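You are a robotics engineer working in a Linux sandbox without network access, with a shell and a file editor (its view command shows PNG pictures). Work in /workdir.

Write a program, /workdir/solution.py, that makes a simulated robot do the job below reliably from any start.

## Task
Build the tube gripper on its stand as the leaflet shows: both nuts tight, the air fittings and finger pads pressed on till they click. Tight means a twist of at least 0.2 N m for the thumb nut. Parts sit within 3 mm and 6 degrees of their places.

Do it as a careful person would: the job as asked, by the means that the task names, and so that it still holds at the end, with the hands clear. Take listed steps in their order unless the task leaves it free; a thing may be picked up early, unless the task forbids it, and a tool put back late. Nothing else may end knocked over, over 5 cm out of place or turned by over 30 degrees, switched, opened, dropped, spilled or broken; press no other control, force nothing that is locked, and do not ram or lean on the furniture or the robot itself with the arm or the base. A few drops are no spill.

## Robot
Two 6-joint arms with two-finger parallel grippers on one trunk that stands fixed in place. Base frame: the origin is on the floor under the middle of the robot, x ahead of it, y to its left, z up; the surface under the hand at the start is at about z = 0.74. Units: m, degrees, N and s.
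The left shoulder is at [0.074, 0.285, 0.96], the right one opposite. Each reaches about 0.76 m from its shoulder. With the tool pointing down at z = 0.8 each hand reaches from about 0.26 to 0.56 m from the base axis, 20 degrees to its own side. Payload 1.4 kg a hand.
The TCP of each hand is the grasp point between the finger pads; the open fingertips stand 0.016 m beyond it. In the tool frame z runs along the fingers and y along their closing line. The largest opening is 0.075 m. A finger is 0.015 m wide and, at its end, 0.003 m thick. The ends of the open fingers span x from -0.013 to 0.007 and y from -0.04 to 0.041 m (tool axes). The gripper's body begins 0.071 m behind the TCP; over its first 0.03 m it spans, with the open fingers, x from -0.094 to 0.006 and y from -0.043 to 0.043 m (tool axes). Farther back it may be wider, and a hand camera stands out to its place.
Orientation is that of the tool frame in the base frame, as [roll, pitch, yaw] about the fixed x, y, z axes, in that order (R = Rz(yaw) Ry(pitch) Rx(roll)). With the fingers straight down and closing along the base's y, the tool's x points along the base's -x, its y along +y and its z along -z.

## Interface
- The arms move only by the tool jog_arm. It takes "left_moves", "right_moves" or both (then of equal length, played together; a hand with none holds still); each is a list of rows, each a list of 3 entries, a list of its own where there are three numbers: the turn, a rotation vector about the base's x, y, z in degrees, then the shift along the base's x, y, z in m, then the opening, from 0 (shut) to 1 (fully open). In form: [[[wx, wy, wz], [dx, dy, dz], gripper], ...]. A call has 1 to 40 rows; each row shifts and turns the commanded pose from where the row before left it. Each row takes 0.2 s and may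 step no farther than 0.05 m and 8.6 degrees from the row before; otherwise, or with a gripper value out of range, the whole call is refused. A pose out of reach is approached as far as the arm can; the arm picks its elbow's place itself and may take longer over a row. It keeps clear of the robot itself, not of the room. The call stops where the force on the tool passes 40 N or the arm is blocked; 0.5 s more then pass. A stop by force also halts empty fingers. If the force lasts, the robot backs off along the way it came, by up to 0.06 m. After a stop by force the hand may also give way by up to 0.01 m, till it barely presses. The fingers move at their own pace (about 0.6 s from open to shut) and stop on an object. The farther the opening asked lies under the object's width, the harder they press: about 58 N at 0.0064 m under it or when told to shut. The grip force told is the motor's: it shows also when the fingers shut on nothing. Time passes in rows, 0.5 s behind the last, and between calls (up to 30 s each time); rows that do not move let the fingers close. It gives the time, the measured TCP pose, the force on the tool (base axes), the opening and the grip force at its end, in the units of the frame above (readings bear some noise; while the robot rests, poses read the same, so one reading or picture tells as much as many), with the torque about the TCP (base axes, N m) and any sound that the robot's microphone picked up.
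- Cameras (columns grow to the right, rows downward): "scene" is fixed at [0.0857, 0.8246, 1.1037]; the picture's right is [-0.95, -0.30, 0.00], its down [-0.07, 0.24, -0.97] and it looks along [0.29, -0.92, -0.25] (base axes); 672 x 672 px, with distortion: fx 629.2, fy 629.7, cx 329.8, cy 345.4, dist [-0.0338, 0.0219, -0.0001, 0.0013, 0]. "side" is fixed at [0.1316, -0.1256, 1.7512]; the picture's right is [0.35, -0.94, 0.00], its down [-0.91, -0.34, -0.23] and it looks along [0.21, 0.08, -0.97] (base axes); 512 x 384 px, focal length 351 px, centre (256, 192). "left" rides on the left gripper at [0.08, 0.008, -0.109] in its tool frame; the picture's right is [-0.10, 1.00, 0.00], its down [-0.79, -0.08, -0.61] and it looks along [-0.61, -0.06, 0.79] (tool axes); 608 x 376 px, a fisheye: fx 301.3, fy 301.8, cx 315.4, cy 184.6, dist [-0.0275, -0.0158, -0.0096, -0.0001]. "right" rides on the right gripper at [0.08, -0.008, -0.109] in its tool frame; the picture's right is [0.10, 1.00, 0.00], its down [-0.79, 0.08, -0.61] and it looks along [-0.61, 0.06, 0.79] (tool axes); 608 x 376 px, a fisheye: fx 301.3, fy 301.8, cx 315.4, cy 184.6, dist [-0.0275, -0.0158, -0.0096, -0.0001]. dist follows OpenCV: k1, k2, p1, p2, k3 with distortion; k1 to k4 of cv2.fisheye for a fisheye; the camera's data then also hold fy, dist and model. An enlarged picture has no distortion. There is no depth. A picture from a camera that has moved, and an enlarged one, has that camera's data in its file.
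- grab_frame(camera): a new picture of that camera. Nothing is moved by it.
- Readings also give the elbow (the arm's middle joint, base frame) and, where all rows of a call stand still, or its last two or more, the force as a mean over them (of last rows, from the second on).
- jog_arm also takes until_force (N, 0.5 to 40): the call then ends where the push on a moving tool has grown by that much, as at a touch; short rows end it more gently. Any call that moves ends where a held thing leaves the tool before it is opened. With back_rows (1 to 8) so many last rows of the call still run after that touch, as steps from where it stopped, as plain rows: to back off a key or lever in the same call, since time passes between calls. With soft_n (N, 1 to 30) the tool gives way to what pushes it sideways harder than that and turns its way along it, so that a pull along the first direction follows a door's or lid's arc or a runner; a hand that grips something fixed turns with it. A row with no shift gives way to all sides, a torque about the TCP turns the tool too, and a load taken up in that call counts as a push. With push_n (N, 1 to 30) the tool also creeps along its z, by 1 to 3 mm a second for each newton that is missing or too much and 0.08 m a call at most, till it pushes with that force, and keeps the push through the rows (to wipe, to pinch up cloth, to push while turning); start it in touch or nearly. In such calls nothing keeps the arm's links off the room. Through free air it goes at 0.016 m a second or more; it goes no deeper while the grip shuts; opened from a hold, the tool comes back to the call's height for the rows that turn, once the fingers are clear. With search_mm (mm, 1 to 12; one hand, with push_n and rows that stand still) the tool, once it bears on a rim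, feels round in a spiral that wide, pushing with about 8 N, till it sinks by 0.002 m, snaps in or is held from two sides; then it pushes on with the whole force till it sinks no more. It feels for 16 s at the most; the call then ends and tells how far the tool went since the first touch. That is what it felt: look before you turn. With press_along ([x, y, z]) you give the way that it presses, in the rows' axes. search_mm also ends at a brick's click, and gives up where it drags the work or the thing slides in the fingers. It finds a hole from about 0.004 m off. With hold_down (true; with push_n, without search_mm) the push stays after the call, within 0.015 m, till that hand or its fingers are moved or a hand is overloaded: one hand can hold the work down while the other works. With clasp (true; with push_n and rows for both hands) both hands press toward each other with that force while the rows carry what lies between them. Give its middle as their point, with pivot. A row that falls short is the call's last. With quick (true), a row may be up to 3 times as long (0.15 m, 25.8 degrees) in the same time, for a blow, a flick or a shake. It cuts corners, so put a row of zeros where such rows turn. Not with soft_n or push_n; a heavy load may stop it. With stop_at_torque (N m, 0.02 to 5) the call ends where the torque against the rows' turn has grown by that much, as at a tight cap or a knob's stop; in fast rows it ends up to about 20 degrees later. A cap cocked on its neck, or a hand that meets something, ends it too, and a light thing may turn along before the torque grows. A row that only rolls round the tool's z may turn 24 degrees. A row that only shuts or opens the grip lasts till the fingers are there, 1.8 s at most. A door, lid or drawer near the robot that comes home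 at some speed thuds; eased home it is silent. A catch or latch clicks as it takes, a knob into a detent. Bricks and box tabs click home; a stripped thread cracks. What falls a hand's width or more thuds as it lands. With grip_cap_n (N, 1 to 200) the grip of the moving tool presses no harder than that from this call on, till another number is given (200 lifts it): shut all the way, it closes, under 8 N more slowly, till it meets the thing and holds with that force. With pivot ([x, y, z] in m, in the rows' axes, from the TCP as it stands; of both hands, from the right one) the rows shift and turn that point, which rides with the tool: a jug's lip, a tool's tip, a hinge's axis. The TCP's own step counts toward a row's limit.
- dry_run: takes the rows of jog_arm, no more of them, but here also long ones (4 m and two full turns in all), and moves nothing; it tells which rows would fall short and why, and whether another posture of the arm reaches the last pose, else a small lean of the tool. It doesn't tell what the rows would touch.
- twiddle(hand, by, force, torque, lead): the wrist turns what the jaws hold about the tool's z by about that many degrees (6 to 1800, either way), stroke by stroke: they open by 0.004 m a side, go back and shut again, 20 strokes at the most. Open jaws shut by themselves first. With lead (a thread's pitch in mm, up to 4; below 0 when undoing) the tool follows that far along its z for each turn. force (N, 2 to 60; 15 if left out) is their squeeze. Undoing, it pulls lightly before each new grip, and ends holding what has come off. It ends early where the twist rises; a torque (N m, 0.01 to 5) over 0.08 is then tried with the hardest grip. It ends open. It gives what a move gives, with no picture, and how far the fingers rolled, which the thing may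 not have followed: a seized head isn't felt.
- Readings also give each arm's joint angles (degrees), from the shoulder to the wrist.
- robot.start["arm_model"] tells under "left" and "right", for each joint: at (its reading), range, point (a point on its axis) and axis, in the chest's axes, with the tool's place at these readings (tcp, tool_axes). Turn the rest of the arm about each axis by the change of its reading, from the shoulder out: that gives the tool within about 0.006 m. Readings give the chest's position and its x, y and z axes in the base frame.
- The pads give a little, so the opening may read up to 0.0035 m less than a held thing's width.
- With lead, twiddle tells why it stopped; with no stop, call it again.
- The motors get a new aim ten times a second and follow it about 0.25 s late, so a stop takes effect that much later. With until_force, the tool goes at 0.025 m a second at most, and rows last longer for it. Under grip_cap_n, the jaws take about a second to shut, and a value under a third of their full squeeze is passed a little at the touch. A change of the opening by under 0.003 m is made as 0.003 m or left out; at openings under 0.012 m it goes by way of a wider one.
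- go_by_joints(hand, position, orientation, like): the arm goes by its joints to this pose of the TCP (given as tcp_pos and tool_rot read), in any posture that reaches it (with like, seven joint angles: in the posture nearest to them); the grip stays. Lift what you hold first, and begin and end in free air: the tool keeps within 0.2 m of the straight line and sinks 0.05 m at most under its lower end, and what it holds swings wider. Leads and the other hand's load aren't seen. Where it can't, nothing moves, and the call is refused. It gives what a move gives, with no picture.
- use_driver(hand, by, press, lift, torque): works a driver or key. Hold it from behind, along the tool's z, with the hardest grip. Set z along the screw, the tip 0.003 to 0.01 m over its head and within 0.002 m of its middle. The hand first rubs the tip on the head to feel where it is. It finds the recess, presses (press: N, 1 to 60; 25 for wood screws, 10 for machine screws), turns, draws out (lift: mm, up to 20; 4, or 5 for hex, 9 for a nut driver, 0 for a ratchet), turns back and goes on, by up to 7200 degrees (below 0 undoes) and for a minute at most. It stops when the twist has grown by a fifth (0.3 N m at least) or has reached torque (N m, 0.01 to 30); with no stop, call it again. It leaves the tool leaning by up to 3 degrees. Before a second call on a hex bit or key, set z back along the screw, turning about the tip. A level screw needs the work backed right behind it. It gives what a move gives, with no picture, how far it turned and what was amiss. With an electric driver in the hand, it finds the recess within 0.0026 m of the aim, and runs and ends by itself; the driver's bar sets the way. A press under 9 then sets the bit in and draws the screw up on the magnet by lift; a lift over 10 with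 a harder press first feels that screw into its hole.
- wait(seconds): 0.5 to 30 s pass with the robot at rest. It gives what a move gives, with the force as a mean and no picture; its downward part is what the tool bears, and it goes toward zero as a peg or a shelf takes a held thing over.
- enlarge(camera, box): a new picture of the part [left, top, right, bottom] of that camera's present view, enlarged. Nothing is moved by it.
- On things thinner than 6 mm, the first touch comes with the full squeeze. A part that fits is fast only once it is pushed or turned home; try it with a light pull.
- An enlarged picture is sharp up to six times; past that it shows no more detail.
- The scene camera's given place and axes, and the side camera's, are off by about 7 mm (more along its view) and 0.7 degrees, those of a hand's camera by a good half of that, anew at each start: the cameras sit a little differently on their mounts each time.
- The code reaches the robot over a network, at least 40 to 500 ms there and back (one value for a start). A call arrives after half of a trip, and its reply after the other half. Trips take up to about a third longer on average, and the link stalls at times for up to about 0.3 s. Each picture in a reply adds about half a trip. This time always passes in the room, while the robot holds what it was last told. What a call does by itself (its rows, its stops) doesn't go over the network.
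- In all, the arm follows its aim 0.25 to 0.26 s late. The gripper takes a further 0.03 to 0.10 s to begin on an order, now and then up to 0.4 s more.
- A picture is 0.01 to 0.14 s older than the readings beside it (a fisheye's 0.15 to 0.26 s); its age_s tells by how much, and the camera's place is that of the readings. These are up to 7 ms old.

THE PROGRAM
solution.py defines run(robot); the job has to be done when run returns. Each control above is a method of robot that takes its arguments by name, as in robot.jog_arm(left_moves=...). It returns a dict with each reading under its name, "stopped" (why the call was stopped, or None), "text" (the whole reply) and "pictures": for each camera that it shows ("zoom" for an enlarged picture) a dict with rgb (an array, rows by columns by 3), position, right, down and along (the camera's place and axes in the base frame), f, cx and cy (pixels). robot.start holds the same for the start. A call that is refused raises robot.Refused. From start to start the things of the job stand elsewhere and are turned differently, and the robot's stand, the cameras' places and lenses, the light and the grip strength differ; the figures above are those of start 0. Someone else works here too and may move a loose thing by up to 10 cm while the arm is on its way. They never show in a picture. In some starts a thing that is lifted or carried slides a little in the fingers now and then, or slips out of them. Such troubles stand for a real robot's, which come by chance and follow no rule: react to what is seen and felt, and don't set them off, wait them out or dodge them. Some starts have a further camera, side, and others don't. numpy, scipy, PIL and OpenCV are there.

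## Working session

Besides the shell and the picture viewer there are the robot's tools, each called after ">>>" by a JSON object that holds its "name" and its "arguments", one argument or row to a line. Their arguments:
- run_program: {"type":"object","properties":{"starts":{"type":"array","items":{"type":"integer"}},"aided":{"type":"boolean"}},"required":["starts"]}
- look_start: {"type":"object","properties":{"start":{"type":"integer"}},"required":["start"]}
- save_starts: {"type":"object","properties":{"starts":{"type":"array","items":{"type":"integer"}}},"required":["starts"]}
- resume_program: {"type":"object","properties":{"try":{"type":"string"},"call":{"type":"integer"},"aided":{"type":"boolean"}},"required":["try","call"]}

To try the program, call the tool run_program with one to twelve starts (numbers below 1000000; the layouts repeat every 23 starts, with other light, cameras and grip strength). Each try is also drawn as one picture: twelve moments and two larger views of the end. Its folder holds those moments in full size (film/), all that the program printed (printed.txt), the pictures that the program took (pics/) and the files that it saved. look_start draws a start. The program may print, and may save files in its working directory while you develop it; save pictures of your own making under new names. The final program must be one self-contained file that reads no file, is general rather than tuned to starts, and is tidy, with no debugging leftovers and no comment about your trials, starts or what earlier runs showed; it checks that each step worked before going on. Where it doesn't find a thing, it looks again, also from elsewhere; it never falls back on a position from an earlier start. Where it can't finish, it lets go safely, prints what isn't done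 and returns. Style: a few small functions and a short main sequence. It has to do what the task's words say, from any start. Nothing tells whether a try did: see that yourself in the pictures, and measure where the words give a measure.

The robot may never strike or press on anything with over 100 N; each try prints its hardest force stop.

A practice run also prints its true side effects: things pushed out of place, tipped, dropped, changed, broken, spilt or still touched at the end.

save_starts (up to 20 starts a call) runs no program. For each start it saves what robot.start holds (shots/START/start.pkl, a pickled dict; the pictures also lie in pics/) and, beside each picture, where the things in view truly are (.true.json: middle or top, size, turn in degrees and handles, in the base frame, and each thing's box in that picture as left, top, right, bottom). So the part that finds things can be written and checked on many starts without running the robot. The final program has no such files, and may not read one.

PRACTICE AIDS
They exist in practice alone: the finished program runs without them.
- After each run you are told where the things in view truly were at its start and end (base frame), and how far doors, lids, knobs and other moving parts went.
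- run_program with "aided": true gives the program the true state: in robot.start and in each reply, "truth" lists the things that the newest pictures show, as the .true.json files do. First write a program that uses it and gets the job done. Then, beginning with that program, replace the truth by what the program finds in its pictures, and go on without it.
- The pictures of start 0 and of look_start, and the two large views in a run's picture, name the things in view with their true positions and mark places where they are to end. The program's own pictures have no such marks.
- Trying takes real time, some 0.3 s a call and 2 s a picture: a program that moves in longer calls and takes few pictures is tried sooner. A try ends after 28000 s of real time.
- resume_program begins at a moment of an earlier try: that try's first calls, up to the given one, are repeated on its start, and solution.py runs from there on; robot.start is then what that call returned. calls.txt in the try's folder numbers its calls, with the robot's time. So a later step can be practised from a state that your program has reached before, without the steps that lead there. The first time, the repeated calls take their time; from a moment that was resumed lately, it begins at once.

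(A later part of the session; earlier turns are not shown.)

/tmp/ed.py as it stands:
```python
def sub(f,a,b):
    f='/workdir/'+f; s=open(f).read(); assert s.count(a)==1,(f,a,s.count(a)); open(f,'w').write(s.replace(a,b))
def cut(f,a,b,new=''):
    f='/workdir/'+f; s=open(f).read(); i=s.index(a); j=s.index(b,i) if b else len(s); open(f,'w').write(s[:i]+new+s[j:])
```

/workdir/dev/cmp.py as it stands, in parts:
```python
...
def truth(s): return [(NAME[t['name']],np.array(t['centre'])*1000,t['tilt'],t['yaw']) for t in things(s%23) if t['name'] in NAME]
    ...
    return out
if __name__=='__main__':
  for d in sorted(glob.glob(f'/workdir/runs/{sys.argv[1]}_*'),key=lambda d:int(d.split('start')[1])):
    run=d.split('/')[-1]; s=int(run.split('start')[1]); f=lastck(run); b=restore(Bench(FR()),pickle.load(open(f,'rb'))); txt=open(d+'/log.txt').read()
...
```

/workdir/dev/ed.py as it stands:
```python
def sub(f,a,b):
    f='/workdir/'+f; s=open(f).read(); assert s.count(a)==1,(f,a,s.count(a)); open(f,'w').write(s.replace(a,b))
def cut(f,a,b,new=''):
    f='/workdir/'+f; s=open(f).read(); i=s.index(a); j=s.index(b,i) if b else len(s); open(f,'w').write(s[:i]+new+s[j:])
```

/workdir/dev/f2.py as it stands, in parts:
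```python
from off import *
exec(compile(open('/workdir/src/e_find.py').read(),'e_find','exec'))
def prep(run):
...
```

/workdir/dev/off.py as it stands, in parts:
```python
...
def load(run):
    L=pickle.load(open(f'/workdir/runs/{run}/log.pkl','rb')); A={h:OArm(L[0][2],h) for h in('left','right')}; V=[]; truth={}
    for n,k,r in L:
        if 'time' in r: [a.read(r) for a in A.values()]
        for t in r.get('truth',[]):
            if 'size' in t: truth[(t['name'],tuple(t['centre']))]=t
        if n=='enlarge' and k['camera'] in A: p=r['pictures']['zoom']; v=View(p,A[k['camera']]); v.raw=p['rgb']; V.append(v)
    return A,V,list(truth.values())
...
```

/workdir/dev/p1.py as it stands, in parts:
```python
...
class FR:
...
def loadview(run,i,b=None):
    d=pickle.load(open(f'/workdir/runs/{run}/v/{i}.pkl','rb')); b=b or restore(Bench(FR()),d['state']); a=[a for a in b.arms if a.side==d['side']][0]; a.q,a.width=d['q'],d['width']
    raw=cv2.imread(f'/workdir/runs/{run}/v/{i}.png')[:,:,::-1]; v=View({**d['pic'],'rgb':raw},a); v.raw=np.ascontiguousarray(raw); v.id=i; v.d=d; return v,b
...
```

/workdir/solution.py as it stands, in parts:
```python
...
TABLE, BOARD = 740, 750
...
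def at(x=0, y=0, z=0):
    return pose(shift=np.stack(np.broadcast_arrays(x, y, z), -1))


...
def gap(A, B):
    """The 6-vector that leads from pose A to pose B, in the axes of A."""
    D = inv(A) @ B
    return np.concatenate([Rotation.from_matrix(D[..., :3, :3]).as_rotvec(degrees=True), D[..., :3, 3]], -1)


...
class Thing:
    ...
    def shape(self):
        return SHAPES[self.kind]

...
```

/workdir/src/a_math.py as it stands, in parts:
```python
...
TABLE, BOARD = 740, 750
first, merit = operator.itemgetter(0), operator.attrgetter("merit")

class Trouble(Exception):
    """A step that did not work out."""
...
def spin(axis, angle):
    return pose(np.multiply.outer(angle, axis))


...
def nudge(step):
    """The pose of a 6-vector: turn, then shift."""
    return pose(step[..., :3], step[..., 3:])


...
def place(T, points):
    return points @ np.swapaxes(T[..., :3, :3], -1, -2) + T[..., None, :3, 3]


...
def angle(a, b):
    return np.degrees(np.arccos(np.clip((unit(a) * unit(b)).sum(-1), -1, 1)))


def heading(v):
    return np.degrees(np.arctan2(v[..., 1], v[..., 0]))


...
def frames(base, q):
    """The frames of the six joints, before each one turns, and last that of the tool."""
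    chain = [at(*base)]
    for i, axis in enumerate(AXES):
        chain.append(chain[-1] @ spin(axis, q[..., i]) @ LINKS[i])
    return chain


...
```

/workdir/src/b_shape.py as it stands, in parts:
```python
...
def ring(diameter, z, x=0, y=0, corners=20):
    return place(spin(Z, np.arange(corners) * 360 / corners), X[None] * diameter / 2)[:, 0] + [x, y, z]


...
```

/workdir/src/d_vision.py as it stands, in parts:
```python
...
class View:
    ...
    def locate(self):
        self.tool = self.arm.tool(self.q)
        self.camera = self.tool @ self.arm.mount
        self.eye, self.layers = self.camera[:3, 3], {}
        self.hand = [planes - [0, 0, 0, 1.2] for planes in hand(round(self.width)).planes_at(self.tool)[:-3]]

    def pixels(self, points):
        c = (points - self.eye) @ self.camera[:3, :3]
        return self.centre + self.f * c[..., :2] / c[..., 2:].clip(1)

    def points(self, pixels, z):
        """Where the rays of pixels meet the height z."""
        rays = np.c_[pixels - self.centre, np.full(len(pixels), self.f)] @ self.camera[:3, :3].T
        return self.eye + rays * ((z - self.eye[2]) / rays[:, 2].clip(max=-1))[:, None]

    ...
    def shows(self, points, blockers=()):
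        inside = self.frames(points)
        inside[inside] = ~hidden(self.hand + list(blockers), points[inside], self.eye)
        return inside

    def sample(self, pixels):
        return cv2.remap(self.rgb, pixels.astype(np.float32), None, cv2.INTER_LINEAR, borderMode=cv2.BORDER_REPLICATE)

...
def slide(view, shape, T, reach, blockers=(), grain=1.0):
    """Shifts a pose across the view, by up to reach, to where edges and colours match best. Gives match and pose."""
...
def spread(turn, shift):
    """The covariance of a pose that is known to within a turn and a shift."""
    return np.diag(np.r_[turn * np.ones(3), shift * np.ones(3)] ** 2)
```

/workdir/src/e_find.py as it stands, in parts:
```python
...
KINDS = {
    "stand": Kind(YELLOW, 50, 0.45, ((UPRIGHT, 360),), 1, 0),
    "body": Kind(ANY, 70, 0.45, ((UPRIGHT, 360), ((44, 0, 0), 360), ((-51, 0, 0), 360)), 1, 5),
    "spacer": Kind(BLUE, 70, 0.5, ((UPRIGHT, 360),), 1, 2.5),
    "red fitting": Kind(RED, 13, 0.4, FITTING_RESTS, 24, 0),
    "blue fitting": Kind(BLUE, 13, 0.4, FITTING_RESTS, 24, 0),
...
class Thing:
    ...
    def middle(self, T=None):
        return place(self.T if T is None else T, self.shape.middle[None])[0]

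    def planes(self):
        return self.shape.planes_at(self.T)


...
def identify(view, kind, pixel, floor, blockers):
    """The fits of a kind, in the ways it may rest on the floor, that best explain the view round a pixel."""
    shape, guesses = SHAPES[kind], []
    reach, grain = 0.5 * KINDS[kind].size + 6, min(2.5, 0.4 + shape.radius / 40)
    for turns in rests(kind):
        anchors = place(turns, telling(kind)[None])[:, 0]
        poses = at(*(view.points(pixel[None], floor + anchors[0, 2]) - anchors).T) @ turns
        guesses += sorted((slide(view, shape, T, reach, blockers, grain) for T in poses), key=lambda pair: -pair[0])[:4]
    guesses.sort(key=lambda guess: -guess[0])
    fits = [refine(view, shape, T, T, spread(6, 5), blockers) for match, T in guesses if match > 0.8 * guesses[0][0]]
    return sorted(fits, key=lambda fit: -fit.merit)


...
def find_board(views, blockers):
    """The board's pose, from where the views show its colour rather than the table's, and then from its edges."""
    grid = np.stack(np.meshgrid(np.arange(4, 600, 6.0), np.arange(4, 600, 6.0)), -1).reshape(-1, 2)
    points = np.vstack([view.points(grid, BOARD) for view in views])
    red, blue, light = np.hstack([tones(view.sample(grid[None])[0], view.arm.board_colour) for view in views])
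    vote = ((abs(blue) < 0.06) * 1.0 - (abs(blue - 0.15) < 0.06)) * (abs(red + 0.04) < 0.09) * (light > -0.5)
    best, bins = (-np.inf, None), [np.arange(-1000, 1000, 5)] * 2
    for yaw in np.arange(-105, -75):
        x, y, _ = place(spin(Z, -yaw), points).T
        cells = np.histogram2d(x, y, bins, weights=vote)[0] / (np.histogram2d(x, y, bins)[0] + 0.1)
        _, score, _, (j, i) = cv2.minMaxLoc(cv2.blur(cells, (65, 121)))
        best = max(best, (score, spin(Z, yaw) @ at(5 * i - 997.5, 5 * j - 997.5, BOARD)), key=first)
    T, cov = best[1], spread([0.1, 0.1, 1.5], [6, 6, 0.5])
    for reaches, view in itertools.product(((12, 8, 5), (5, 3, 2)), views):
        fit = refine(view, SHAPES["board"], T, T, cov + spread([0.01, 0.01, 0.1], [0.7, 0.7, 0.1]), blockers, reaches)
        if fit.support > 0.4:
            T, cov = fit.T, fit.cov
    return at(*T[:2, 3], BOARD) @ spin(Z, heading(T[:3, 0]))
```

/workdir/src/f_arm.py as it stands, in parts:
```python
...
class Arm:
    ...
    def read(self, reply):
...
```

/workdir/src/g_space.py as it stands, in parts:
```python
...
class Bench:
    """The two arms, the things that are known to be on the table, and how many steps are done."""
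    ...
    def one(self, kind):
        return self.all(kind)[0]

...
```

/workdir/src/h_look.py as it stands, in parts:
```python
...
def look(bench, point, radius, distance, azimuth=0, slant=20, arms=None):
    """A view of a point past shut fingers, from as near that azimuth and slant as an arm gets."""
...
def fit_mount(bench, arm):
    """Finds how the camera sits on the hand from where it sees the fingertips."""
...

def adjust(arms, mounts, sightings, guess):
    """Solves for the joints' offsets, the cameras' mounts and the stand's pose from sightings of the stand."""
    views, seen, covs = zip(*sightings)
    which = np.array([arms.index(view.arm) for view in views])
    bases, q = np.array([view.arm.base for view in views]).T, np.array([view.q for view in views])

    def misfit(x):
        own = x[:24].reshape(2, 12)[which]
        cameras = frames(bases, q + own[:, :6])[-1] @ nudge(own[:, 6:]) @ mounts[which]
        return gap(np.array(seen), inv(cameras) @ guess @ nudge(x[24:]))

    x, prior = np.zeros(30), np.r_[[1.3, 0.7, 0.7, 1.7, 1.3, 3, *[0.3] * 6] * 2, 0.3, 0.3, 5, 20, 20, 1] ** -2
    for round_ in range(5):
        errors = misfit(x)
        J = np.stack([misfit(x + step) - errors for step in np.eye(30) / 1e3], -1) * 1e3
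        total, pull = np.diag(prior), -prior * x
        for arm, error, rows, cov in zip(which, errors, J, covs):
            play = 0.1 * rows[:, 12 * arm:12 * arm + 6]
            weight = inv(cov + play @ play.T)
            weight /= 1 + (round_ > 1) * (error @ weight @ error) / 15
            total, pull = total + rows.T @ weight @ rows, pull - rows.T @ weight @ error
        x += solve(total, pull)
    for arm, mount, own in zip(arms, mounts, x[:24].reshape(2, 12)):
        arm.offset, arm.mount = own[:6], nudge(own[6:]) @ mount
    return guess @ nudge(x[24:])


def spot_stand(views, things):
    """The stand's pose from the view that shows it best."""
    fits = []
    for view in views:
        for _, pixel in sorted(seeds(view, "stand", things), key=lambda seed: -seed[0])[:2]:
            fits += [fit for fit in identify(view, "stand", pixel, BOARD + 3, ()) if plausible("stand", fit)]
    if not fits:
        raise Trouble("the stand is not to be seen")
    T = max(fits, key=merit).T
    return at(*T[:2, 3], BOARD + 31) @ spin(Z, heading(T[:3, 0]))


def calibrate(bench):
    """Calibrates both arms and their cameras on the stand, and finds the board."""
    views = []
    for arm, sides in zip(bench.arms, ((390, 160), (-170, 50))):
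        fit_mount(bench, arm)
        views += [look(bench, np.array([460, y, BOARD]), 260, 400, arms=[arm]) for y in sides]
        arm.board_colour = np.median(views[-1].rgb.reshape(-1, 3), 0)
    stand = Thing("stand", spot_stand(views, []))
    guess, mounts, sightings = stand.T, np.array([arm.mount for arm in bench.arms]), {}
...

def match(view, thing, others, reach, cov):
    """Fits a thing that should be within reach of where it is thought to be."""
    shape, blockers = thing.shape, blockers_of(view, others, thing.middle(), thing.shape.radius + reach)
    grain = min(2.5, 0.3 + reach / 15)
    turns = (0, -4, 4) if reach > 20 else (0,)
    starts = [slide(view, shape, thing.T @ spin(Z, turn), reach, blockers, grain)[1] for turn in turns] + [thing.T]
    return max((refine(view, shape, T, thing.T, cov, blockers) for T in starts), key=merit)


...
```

```bash
cd /workdir && python - <<'E'
exec(open('/workdir/dev/ed.py').read())
import re,glob
for f in glob.glob('/workdir/src/*.py'):
    s=open(f).read(); s=s.replace('key=merit','key=by_merit').replace('key=first','key=by_first').replace('first, merit = operator','by_first, by_merit = operator'); open(f,'w').write(s)
cut('src/h_look.py','def adjust(','def spot_stand(','''class Calibration:
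    """Solves for the joints' offsets, the cameras' mounts and the landmarks' poses from sightings of the landmarks."""

    def __init__(self, arms):
        self.arms, self.mounts = arms, np.array([arm.mount for arm in arms])
        self.sightings, self.marks, self.guesses = {}, [], []
        self.doubts = [1.3, 0.7, 0.7, 1.7, 1.3, 3, *[0.3] * 6] * 2

    def add(self, mark, doubts):
        self.marks.append(mark)
        self.guesses.append(mark.T)
        self.doubts += doubts

    def sight(self, views, mark, reach, cov):
        for view in views:
            view.locate()
            fit = match(view, mark, [other for other in self.marks if other is not mark], reach, cov)
            if fit.support > 0.45 and fit.merit > 40:
                self.sightings[view, mark] = inv(view.camera) @ fit.T, fit.cov
                self.adjust()
        for view in views:
            view.locate()

    def adjust(self):
        seen, covs = zip(*self.sightings.values())
        arms, marks = np.array([(self.arms.index(view.arm), self.marks.index(mark)) for view, mark in self.sightings]).T
        bases, q = np.array([self.arms[i].base for i in arms]).T, np.array([view.q for view, _ in self.sightings])

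        def misfit(x):
            own, poses = x[:24].reshape(2, 12)[arms], self.guesses @ nudge(x[24:].reshape(-1, 6))
            return gap(np.array(seen), inv(frames(bases, q + own[:, :6])[-1] @ nudge(own[:, 6:]) @ self.mounts[arms]) @ poses[marks])

        x, prior = np.zeros(len(self.doubts)), np.array(self.doubts) ** -2.0
        for round_ in range(5):
            errors = misfit(x)
            J = np.stack([misfit(x + step) - errors for step in np.eye(len(x)) / 1e3], -1) * 1e3
            total, pull = np.diag(prior), -prior * x
            for arm, error, rows, cov in zip(arms, errors, J, covs):
                play = 0.1 * rows[:, 12 * arm:12 * arm + 6]
                weight = inv(cov + play @ play.T)
                weight /= 1 + (round_ > 1) * (error @ weight @ error) / 15
                total, pull = total + rows.T @ weight @ rows, pull - rows.T @ weight @ error
            x += solve(total, pull)
        for arm, mount, own in zip(self.arms, self.mounts, x[:24].reshape(2, 12)):
            arm.offset, arm.mount = own[:6], nudge(own[6:]) @ mount
        for mark, guess, step in zip(self.marks, self.guesses, x[24:].reshape(-1, 6)):
            mark.T = guess @ nudge(step)


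''')
cut('src/h_look.py','def calibrate(','def match(','''def orbit(bench, arm, point):
    angles = (80, 20, 300), (50, 45, 280), (0, 50, 330), (-50, 45, 280), (-80, 20, 300)
    return [look(bench, point, 135, distance, azimuth, slant, [arm]) for azimuth, slant, distance in angles]


def sample_board(arm, views, stand):
    """Takes the board's colour, as this arm's camera shows it, from round the stand."""
    around = place(stand.T, ring(1, -31, corners=90) * [270, 200, 1] - 10 * Y)
    rgb = np.vstack([view.sample(view.pixels(around)[None])[0][view.shows(around)] for view in views if view.arm is arm])
    warmth = rgb[:, 0] / (rgb[:, 2] + 1)
    arm.board_colour = np.median(rgb[warmth > np.percentile(warmth, 40)], 0)


def calibrate(bench):
    """Finds the stand and the board, and calibrates both arms and their cameras on them."""
    left, right = bench.arms
    views = []
    for arm, sides in ((left, (390, 160)), (right, (-170, 50))):
        fit_mount(bench, arm)
        views += [look(bench, np.array([460, y, BOARD]), 260, 400, arms=[arm]) for y in sides]
        arm.board_colour = np.median(views[-1].rgb.reshape(-1, 3), 0)
    stand, calibration = Thing("stand", spot_stand(views, [])), Calibration(bench.arms)
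    calibration.add(stand, [1, 1.5, 5, 20, 20, 1.5])
    views += orbit(bench, right, stand.middle()) + orbit(bench, left, stand.middle())
    for reach in (35, 6):
        calibration.sight(views, stand, reach, spread(5, 20))
    for arm in bench.arms:
        sample_board(arm, views, stand)
    board = Thing("board", find_board(views[:4], stand.planes()))
    calibration.add(board, [0.05, 0.05, 2, 10, 10, 0.2])
    views += orbit(bench, right, place(board.T, np.array([[200, 50, 0]]))[0])
    for reach in (8, 3):
        calibration.sight(views, board, reach, spread(1, 6))
    if min(sum(view.arm is arm for view, _ in calibration.sightings) for arm in bench.arms) < 5:
        raise Trouble("the arms could not be calibrated")
    bench.things += [board, Thing("neighbours", board.T), stand]


''')
sub('src/e_find.py','''    reach, grain = 0.5 * KINDS[kind].size + 6, min(2.5, 0.4 + shape.radius / 40)
''','''    reach, grain = max(0.5 * KINDS[kind].size + 6, shape.radius - 45), min(2.5, 0.4 + shape.radius / 40)
''')
sub('src/e_find.py','''    guesses.sort(key=lambda guess: -guess[0])
''','''    if shape.radius > 50:
        guesses = [slide(view, shape, T @ spin(Z, turn), 12, blockers, 1.5) for _, T in guesses for turn in (-6, -2, 2, 6)]
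    guesses = sorted(guesses, key=by_first)[:-13:-1]
''')
E
cat > dev/c1.py <<'E'
# offline replay of calibration on saved views
exec(open('/workdir/dev/cmp.py').read().split("if __name__=='__main__':\n  for")[0])
def replay(run):
    s=int(run.split('start')[1]); n=len(glob.glob(f'/workdir/runs/{run}/v/*.pkl')); b=Bench(FR(s))
    S=pickle.load(open(f'/workdir/runs/{run}/v/7.pkl','rb'))['state']
    for a,d in zip(b.arms,S['arms']): a.mount=d['mount']
    L=lambda ids:[loadview(run,i,b)[0] for i in ids if i<=n]
    queue=[L([3]),L([4]),L([7]),L([8])]; orbits=[L(range(9,14)),L(range(14,19)),L(range(19,27))]
    globals().update(fit_mount=lambda *a:None,look=lambda *a,**k:queue.pop(0)[0],orbit=lambda *a:orbits.pop(0))
    t0=time.time(); calibrate(b); return b,s,time.time()-t0
_C=Calibration; CAL=[]
class Calibration(_C):
    def __init__(s,a): super().__init__(a); CAL[:]=[s]
for run in sys.argv[1:]:
    try: b,s,t=replay(run)
    except Trouble as e: print(run,e); continue
    S=b.one('stand').T; print(run,'%.0fs'%t,'stand',b.one('stand').middle().round(1),'tilt %.1f'%angle(S[:3,2],Z),'n',[[sum(v.arm is a and m is k for v,m in CAL[0].sightings) for k in CAL[0].marks] for a in b.arms],[a.offset.round(1) for a in b.arms])
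    tr=truth(s); st=[t for t in tr if t[0]=='stand'][0]; M=at(*st[1][:2],0)@spin(Z,st[3])@at(0,10.2,0)@inv(at(*S[:2,3],0)@spin(Z,heading(S[:3,0]))); E=[]
    for m in re.finditer(r'inspect ([a-z ]+) True v (\d+) \[([^\]]+)\]',open(f'/workdir/runs/{run}/log.txt').read()):
        k,i,p=m[1],int(m[2]),np.array(m[3].split(),float); v0,b0=loadview(run,i); v,_=loadview(run,i,b)
        if k in('body','spacer'): continue
        c=min((t[1] for t in tr if t[0]==k),key=lambda c:norm(c-p))
        if norm(c-p)>15: continue
        S0=b0.one('stand').T; M0=at(*st[1][:2],0)@spin(Z,st[3])@at(0,10.2,0)@inv(at(*S0[:2,3],0)@spin(Z,heading(S0[:3,0])))
        px=v0.pixels(p[None]); E.append([norm(place(M0,v0.points(px,c[2]))[0]-c),norm(place(M,v.points(px,c[2]))[0]-c)])
    if E: print('   old/new rms',np.sqrt(np.mean(np.square(E),0)),'max',np.max(E,0))
E
python dev/c1.py 028_start3 028_start4 028_start6 028_start9 028_start14 028_start17 028_start18 2>&1 | cut -c1-220
```

```text
028_start3 17s stand [526.5 111.9 784.6] tilt 0.2 n [[7, 11], [7, 9]] [array([ 0.2,  0.1, -0.3,  1.2, -2.7, -0.4]), array([ 0.7, -0.1, -0.4, -1. , -0.8,  0.8])]
   old/new rms [2.04 2.84] max [3.66 6.14]
028_start4 19s stand [553.   19.7 783.7] tilt 1.5 n [[6, 12], [7, 9]] [array([-1. , -0.1, -0.4, -0.3, -0. , -1.1]), array([-1.2, -0. ,  0.2,  2. ,  0.1, -0.7])]
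   old/new rms [6.59 4.32] max [10.96  8.37]
028_start6 the arms could not be calibrated
028_start9 the arms could not be calibrated
028_start14 18s stand [450.7  61.  784.5] tilt 0.2 n [[7, 13], [7, 9]] [array([-0.2, -0.2,  0.1,  2.5,  0.6, -1.1]), array([-1.4,  0.7,  0.1,  5. ,  0.9,  1.9])]
   old/new rms [4.41 5.04] max [7.41 8.33]
028_start17 19s stand [455.4 223.5 784.5] tilt 0.5 n [[7, 14], [7, 7]] [array([-1. ,  0.3,  0.1, -1.9, -0.4, -1.2]), array([-0.7,  0.6, -0.6,  1.9,  1.2, -2.4])]
   old/new rms [2.31 2.7 ] max [4.06 3.87]
028_start18 19s stand [559.1  -1.  782.7] tilt 2.1 n [[6, 13], [7, 9]] [array([-0.3,  0.3, -0.6,  2. , -2. , -3.9]), array([-0.3,  0. ,  0.1,  0.8, -1.2, -3.6])]
   old/new rms [3.42 2.2 ] max [4.29 4.26]
```

```bash
cd /workdir && wc -l src/*.py && cat build.sh && ls dev
```

```text
  121 src/a_math.py
   82 src/b_shape.py
  103 src/c_parts.py
  170 src/d_vision.py
  134 src/e_find.py
  120 src/f_arm.py
  110 src/g_space.py
  247 src/h_look.py
  103 src/i_plan.py
  122 src/j_hand.py
  177 src/k_fit.py
  121 src/l_haul.py
   22 src/m_main.py
 1632 total
#!/bin/bash
cd /workdir; cat src/*.py "$@" > solution.py; python -c "compile(open('solution.py').read(),'s','exec')"
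b1.pkl
b1.py
c1.py
cmp.py
devlog.py
e1.py
e2.py
e3.py
e4.py
ed.py
ex0.py
f1.py
f2.py
fit0.py
g1.py
g2.py
g3.py
g4.pkl
g4.py
g5.pkl
g5.py
g6.py
g7.py
g8.py
kin0.py
lay.py
lg.py
m1.py
m2.py
m3.py
m4.py
m5.py
m6.py
m7.py
m8.py
mh.py
mont.py
off.py
p1.py
plot.py
s1.pkl
s1.py
s2.pkl
s2.py
s3.py
s4.py
s5.py
s6.py
s7.py
t1.py
x1.py
x2.py
x3.py
```

```bash
cd /workdir && cat src/a_math.py src/b_shape.py src/c_parts.py
```

```text
"""Builds the tube gripper on its stand. Lengths are in mm, angles in degrees, forces in N."""
import collections
import contextlib
import functools
import itertools
import operator

import cv2
import numpy as np
from numpy.linalg import inv, norm, solve
from scipy.spatial import ConvexHull
from scipy.spatial.transform import Rotation

X, Y, Z = np.eye(3)
TABLE, BOARD = 740, 750
by_first, by_merit = operator.itemgetter(0), operator.attrgetter("merit")


class Trouble(Exception):
    """A step that did not work out."""


class Stopped(Trouble):
    """A move that the robot ended early."""


# ---------------------------------------------------------------- poses

def pose(turn=(0, 0, 0), shift=(0, 0, 0)):
    """4x4 poses from rotation vectors and shifts; either may be an array of them."""
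    w, shift = np.broadcast_arrays(np.radians(turn), shift)
    angle = norm(w, axis=-1)[..., None, None] + 1e-12
    k = np.cross(np.eye(3), w[..., None, :]) / angle
    T = np.zeros(w.shape[:-1] + (4, 4))
    T[..., :3, :3] = np.eye(3) + np.sin(angle) * k + (1 - np.cos(angle)) * k @ k
    T[..., :3, 3], T[..., 3, 3] = shift, 1
    return T


def spin(axis, angle):
    return pose(np.multiply.outer(angle, axis))


def at(x=0, y=0, z=0):
    return pose(shift=np.stack(np.broadcast_arrays(x, y, z), -1))


def nudge(step):
    """The pose of a 6-vector: turn, then shift."""
    return pose(step[..., :3], step[..., 3:])


def gap(A, B):
    """The 6-vector that leads from pose A to pose B, in the axes of A."""
    D = inv(A) @ B
    return np.concatenate([Rotation.from_matrix(D[..., :3, :3]).as_rotvec(degrees=True), D[..., :3, 3]], -1)


def place(T, points):
    return points @ np.swapaxes(T[..., :3, :3], -1, -2) + T[..., None, :3, 3]


def unit(v):
    return v / (norm(v, axis=-1, keepdims=True) + 1e-12)


def angle(a, b):
    return np.degrees(np.arccos(np.clip((unit(a) * unit(b)).sum(-1), -1, 1)))


def heading(v):
    return np.degrees(np.arctan2(v[..., 1], v[..., 0]))


def facing(axis):
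    """The least turn that brings z onto the axis."""
    return pose(unit(np.cross(Z, axis) + 1e-9 * X) * angle(Z, axis)[..., None])


def downward(yaw, pitch=0, roll=0):
    """The tool pointing down, leaning by pitch towards the heading yaw, with its camera behind it."""
    return spin(Z, yaw) @ spin(X, roll) @ spin(Y, 180 - np.asarray(pitch))


# ---------------------------------------------------------------- kinematics

AXES = np.array([Z, Y, Y, Y, X, Z])
LINKS = at(*np.array([[20, 0, 0], [0, 0, 264], [-60, 0, 245], [0, 0, 73.9], [0, 0, 0], [44.1, 0, 166.5]]).T)
LOW, HIGH = np.array([[-148, -88, 2, -88, -88, -118], [148, 118, 175, 88, 88, 118]])
STIFFNESS = np.radians([80e3, 80e3, 80e3, 10e3, 10e3, 10e3])


def frames(base, q):
    """The frames of the six joints, before each one turns, and last that of the tool."""
    chain = [at(*base)]
    for i, axis in enumerate(AXES):
        chain.append(chain[-1] @ spin(axis, q[..., i]) @ LINKS[i])
    return chain


def joints(base, T):
    """The joint angles for tool poses; not a number where the arm is too short."""
    wrist = T[..., :3, :] @ [-44.1, 0, -166.5, 1] - base
    yaw = heading(wrist)
    R = spin(Z, -yaw) @ T
    pitch, side = np.arctan2(R[..., 0, 2], R[..., 2, 2]) % (2 * np.pi), np.arcsin(-R[..., 1, 2].clip(-1, 1))
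    roll = heading((spin(X, -np.degrees(side)) @ spin(Y, -np.degrees(pitch)) @ R)[..., 0])
    r, z = norm(wrist[..., :2], axis=-1) - 20 - 73.9 * np.sin(pitch), wrist[..., 2] - 73.9 * np.cos(pitch)
    upper, fore = 264, np.hypot(60, 245)
    cosine = (r * r + z * z - upper ** 2 - fore ** 2) / (2 * upper * fore)
    bend = np.arccos(np.where(abs(cosine) < 1, cosine, np.nan))
    shoulder = np.arctan2(r, z) - np.arctan2(fore * np.sin(bend), upper + fore * np.cos(bend))
    elbow = bend + np.arctan2(60, 245)
    return np.stack([yaw, *np.degrees([shoulder, elbow, pitch - shoulder - elbow, side]), roll], -1)


def leeway(q):
    """Degrees to the nearest joint limit or to the stretched elbow."""
    return np.nan_to_num(np.minimum(q - LOW - [0, 0, 22, 0, 0, 0], HIGH - q).min(-1), nan=-99)


# ---------------------------------------------------------------- shapes

def rect(width, depth, z, x=0, y=0):
    return np.array([[-1, -1, 0], [1, -1, 0], [1, 1, 0], [-1, 1, 0]]) * [width / 2, depth / 2, 0] + [x, y, z]


def ring(diameter, z, x=0, y=0, corners=20):
    return place(spin(Z, np.arange(corners) * 360 / corners), X[None] * diameter / 2)[:, 0] + [x, y, z]


def slab(width, depth, bottom, top, x=0, y=0):
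    return np.vstack([rect(width, depth, z, x, y) for z in (bottom, top)])


def rod(diameter, bottom, top, x=0, y=0, corners=20):
    return np.vstack([ring(diameter, z, x, y, corners) for z in (bottom, top)])


class Shape:
    """Convex solids (corners, colour) and flat marks (outline, colour), as bounding planes and sample points."""

    def __init__(self, solids=(), marks=(), step=2):
        self.solids, self.marks, self.step = list(solids), list(marks), step
        self.planes, self.edges, self.faces = [], [np.zeros((0, 12))], [np.zeros((0, 7))]
        for corners, colour in self.solids:
            self.add_solid(ConvexHull(corners), colour)
        for outline, colour in self.marks:
            normal = unit(np.cross(outline[1] - outline[0], outline[2] - outline[1]))
            for a, b in zip(outline, np.roll(outline, 1, 0)):
                self.add_edge(a, b, normal, normal)
            for triangle in zip(outline[1:], outline[2:], itertools.repeat(outline[0])):
                self.add_face(np.array(triangle), normal, colour)
        self.edges, self.faces = np.vstack(self.edges), np.vstack(self.faces)
        self.corners = np.vstack([corners for corners, _ in self.solids + self.marks])
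        self.middle = (self.corners.min(0) + self.corners.max(0)) / 2
        self.radius = norm(self.corners - self.middle, axis=1).max()

    def add_solid(self, hull, colour):
        self.planes.append(np.unique(hull.equations.round(6), axis=0))
        normals = hull.equations[:, :3]
        for i, triangle in enumerate(hull.simplices):
            self.add_face(hull.points[triangle], normals[i], colour)
            for k, j in enumerate(hull.neighbors[i]):
                if j > i and normals[i] @ normals[j] < 0.9999:
                    self.add_edge(*hull.points[np.delete(triangle, k)], normals[i], normals[j])

    def add_edge(self, a, b, first, second):
        count = int(norm(b - a) / self.step + len(self.edges) * 0.618 % 1)
        points = a + (np.arange(count)[:, None] + 0.5) / max(count, 1) * (b - a)
        self.edges.append(np.c_[points, np.tile(np.r_[unit(b - a), first, second], (count, 1))])

    def add_face(self, triangle, normal, colour):
        count = int(norm(np.cross(*(triangle[1:] - triangle[0]))) / (4 * self.step ** 2) + len(self.faces) * 0.618 % 1)
        u, v = np.sqrt((np.arange(count) + 0.5) / max(count, 1)), (np.arange(count) * 0.618 + 0.5) % 1
        points = np.c_[1 - u, u * (1 - v), u * v] @ triangle
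        self.faces.append(np.c_[points, np.tile(np.r_[normal, colour], (count, 1))])

    def planes_at(self, T):
        return [planes @ inv(T) for planes in self.planes]


def outside(solids, points):
    """How far each point lies outside all the solids, each given by its planes."""
    if not solids:
        return np.full(points.shape[:-1], 999.0)
    planes = np.vstack(solids)
    starts = np.cumsum([0] + [len(p) for p in solids[:-1]])
    return np.maximum.reduceat(points @ planes[:, :3].T + planes[:, 3], starts, -1).min(-1)


def hidden(solids, points, eye, margin=-0.25):
    """Which points the solids, grown by the margin, hide from the eye."""
    if not solids or not len(points):
        return np.zeros(len(points), bool)
    planes = np.vstack(solids)
    starts = np.cumsum([0] + [len(p) for p in solids[:-1]])
    rate = (eye - points) @ planes[:, :3].T + 1e-9
    cross = (margin - points @ planes[:, :3].T - planes[:, 3]) / rate
    enter = np.maximum.reduceat(np.where(rate < 0, cross, 0), starts, 1).clip(0)
    return (enter < np.minimum.reduceat(np.where(rate > 0, cross, 1), starts, 1).clip(max=1)).any(1)


# ---------------------------------------------------------------- the kit and the hand

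ANY, GREY, BLACK, YELLOW, GOLD, ORANGE, RED, BLUE = range(8)
BOTH = (-1, 1)


def finger_pieces(width, sections):
    """Both fingers as convex pieces; a section gives z, the back edge, the inner face's relief and the thickness."""
    cuts = [[(x, width / 2 + relief + y, z) for x in (back, 6) for y in (0, thick)]
            for z, back, relief, thick in sections]
    return [(np.array(a + b) * [1, side, 1], BLACK) for a, b in zip(cuts, cuts[1:]) for side in BOTH]


FINGER = ((16, -6.7, 0, 2.85), (-10.65, -29, 0.65, 6.9), (-30, -47.3, 2.1, 13.5), (-56, -90, 3, 22), (-74, -94, 3, 22))


@functools.cache
def hand(width):
    """The gripper in the tool frame: fingers, rail, motor, and last the camera's stalk and the camera."""
    body = (slab(104, 88, -92, -70, -42), rod(62, -200, -92, -44, 0, 8), slab(90, 24, -135, -119, 32),
            place(at(80, 0, -109) @ spin(Y, -37.6), slab(28, 44, -28, 0)))
    return Shape(finger_pieces(width, FINGER) + [(piece, BLACK) for piece in body], step=5)


def fingertips(width):
    shape = Shape(finger_pieces(width, FINGER[:3]), step=0.8)
    shape.edges = shape.edges[(abs(shape.edges[:, 5]) > 0.3) | (shape.edges[:, 2] > 15.9)]
    return shape


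def fitting(colour):
    stem = np.vstack([ring(3.6, 0), rod(5.9, 1.8, 12)])
    return Shape([(stem, GOLD), (rod(14, 12, 18), GOLD), (rod(13.3, 18, 37.7), colour)], [(ring(5.5, 37.7), ANY)], 0.8)


def body():
    solids = [(slab(152, 40, 0, 6.8), GREY), (slab(45.2, 29.6, 6.8, 62), GREY), (slab(59.6, 15.5, 62, 68), GREY),
              (slab(57.8, 26, 26, 54, 0, 28), BLACK), (slab(58, 38, 32, 48, 0, -34), GREY)]
    marks = []
    for side, colour in zip(BOTH, (RED, BLUE)):
        solids += [(slab(17.6, 19.6, 68, 76, 18 * side), GREY), (slab(6, 10, 76, 119, 18 * side), GREY)]
        marks += [(ring(7.1, 6.8, 62 * side), ANY), (ring(9.3, 6.8, 36 * side, 11), ANY),
                  (rect(10.8, 8.6, 54, 16 * side, 31.2), BLACK), (ring(20.8, 48, 16 * side, -40), colour),
                  (ring(6.3, 48, 16 * side, -40), ANY)]
    return Shape(solids, marks, 2)


def pad():
    ribs = [place(at(8 * side, y, 10) @ spin(Y, 90 * side), rect(16, 1.7, 0)) for side in BOTH for y in (-5, 5)]
    return Shape([(slab(16, 20, 0, 10), ORANGE), (slab(15.8, 19.8, 10, 19.8), ORANGE)],
                 [(outline, ORANGE) for outline in ribs + [rect(8.5, 12.6, 0)[::-1]]], 0.8)


# Each part's origin is the middle of its underside as it is fitted; the stand's lies on its block between the studs.
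SHAPES = {
    "stand": Shape([(slab(188.9, 118.9, -27.6, -11.9, 0, -10.2), BLACK), (slab(152, 48, -11.9, 0), GREY)]
                   + [(rod(5.8, 0, 33.5, 62 * side, 0, 16), ANY) for side in BOTH],
                   [(rect(180.4, 14.3, -11.7, 0, -59.1), YELLOW)]
                   + [(ring(8.6, 0, 36 * side, 10.8), BLACK) for side in BOTH], 2.5),
    "dowel": Shape([(np.vstack([rod(8, 1.6, 30.4), rod(5.7, 0, 32)]), ANY)], step=0.8),
    "spacer": Shape([(slab(152, 44, 0.3, 12), BLUE)],
                    [(ring(size, z, x * side, y)[::way], ANY) for side in BOTH for z, way in ((12, 1), (0.3, -1))
                     for size, x, y in ((7.3, 62, 0), (9.5, 36, 11))], 2),
    "body": body(),
    "nut": Shape([(rod(15, 0, 4.3), GOLD), (rod(25.5, 4.3, 16, corners=32), GOLD)],
                 [(ring(7.3, 16), ANY), (ring(7.3, 0)[::-1], ANY)], 0.8),
    "sensor": Shape([(slab(10, 8, 0, 36.8), YELLOW), (slab(9.85, 7.8, 36.8, 44), BLACK)], step=0.8),
    "red fitting": fitting(RED),
    "blue fitting": fitting(BLUE),
    "finger": Shape([(slab(16, 19.9, 0, 34), BLACK)],
                    [(rect(6.4, 10.4, 34), BLACK), (rect(6.4, 10.4, 0)[::-1], BLACK)], 0.8),
    "pad": pad(),
    "board": Shape([(slab(600, 320, -10, 0), ANY), (slab(165, 24, 0, 12.5, 202.5, 100), GREY),
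                    (slab(80, 24, 0, 15, 157.5, 35), GREY)] + [(slab(8, 60, 0, 10, x, -55), GREY) for x in (-250, -160)],
                   [(ring(size, 12.5, x, 100), BLACK) for x, size in ((135, 9), (180, 7), (225, 9), (270, 7))], 4),
    "neighbours": Shape([(slab(150, 145, -10, 66, 400, 140), ANY),
                         (np.vstack([rect(480, 200, -10, 80, 365), rect(480, 20, 290, 80, 455)]), ANY)], step=50),
    "robot": Shape([(slab(250, 980, 800, 900, 40), ANY)]
                   + [(rod(130, 900, 1020, 60, 300 * side, 8), ANY) for side in BOTH], step=50),
}

# The leaflet's steps: the part, its seat on the stand, the height above it at which it meets its hole or post, the
# height to which it slides under a light push, and that push.
Step = collections.namedtuple("Step", "kind seat entry proud push")
STEPS = ([Step("dowel", at(36 * side, 10.8, -12), 12, 0, 2) for side in BOTH]
         + [Step("spacer", at(), 33.5, 0, 2), Step("body", at(z=12), 21.5, 0, 2)]
         + [Step("nut", at(62 * side, 0, 18.8), 14.7, 6.5, 2) for side in BOTH]
         + [Step("sensor", at(16 * side, 31.2, 42), 24, 0, 2) for side in BOTH]
         + [Step("red fitting", at(-16, -40, 48), 12, 4.5, 7), Step("blue fitting", at(16, -40, 48), 12, 4.5, 7)]
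         + [Step("finger", at(18 * side, 0, 88), 43, 0, 2) for side in BOTH]
         + [Step("pad", at(18 * side, 0, 122), 9, 1.5, 7) for side in BOTH])
CLICKING = ("red fitting", "blue fitting", "pad")
END_FOR_END = ("dowel", "spacer", "finger")


@functools.cache
def built(count):
    """The shape of the stand after that many steps."""
    members = [(SHAPES["stand"], np.eye(4))] + [(SHAPES[step.kind], step.seat) for step in STEPS[:count]]
    return Shape([(place(T, corners), colour) for shape, T in members for corners, colour in shape.solids],
                 [(place(T, corners), colour) for shape, T in members for corners, colour in shape.marks], 1.5)
```

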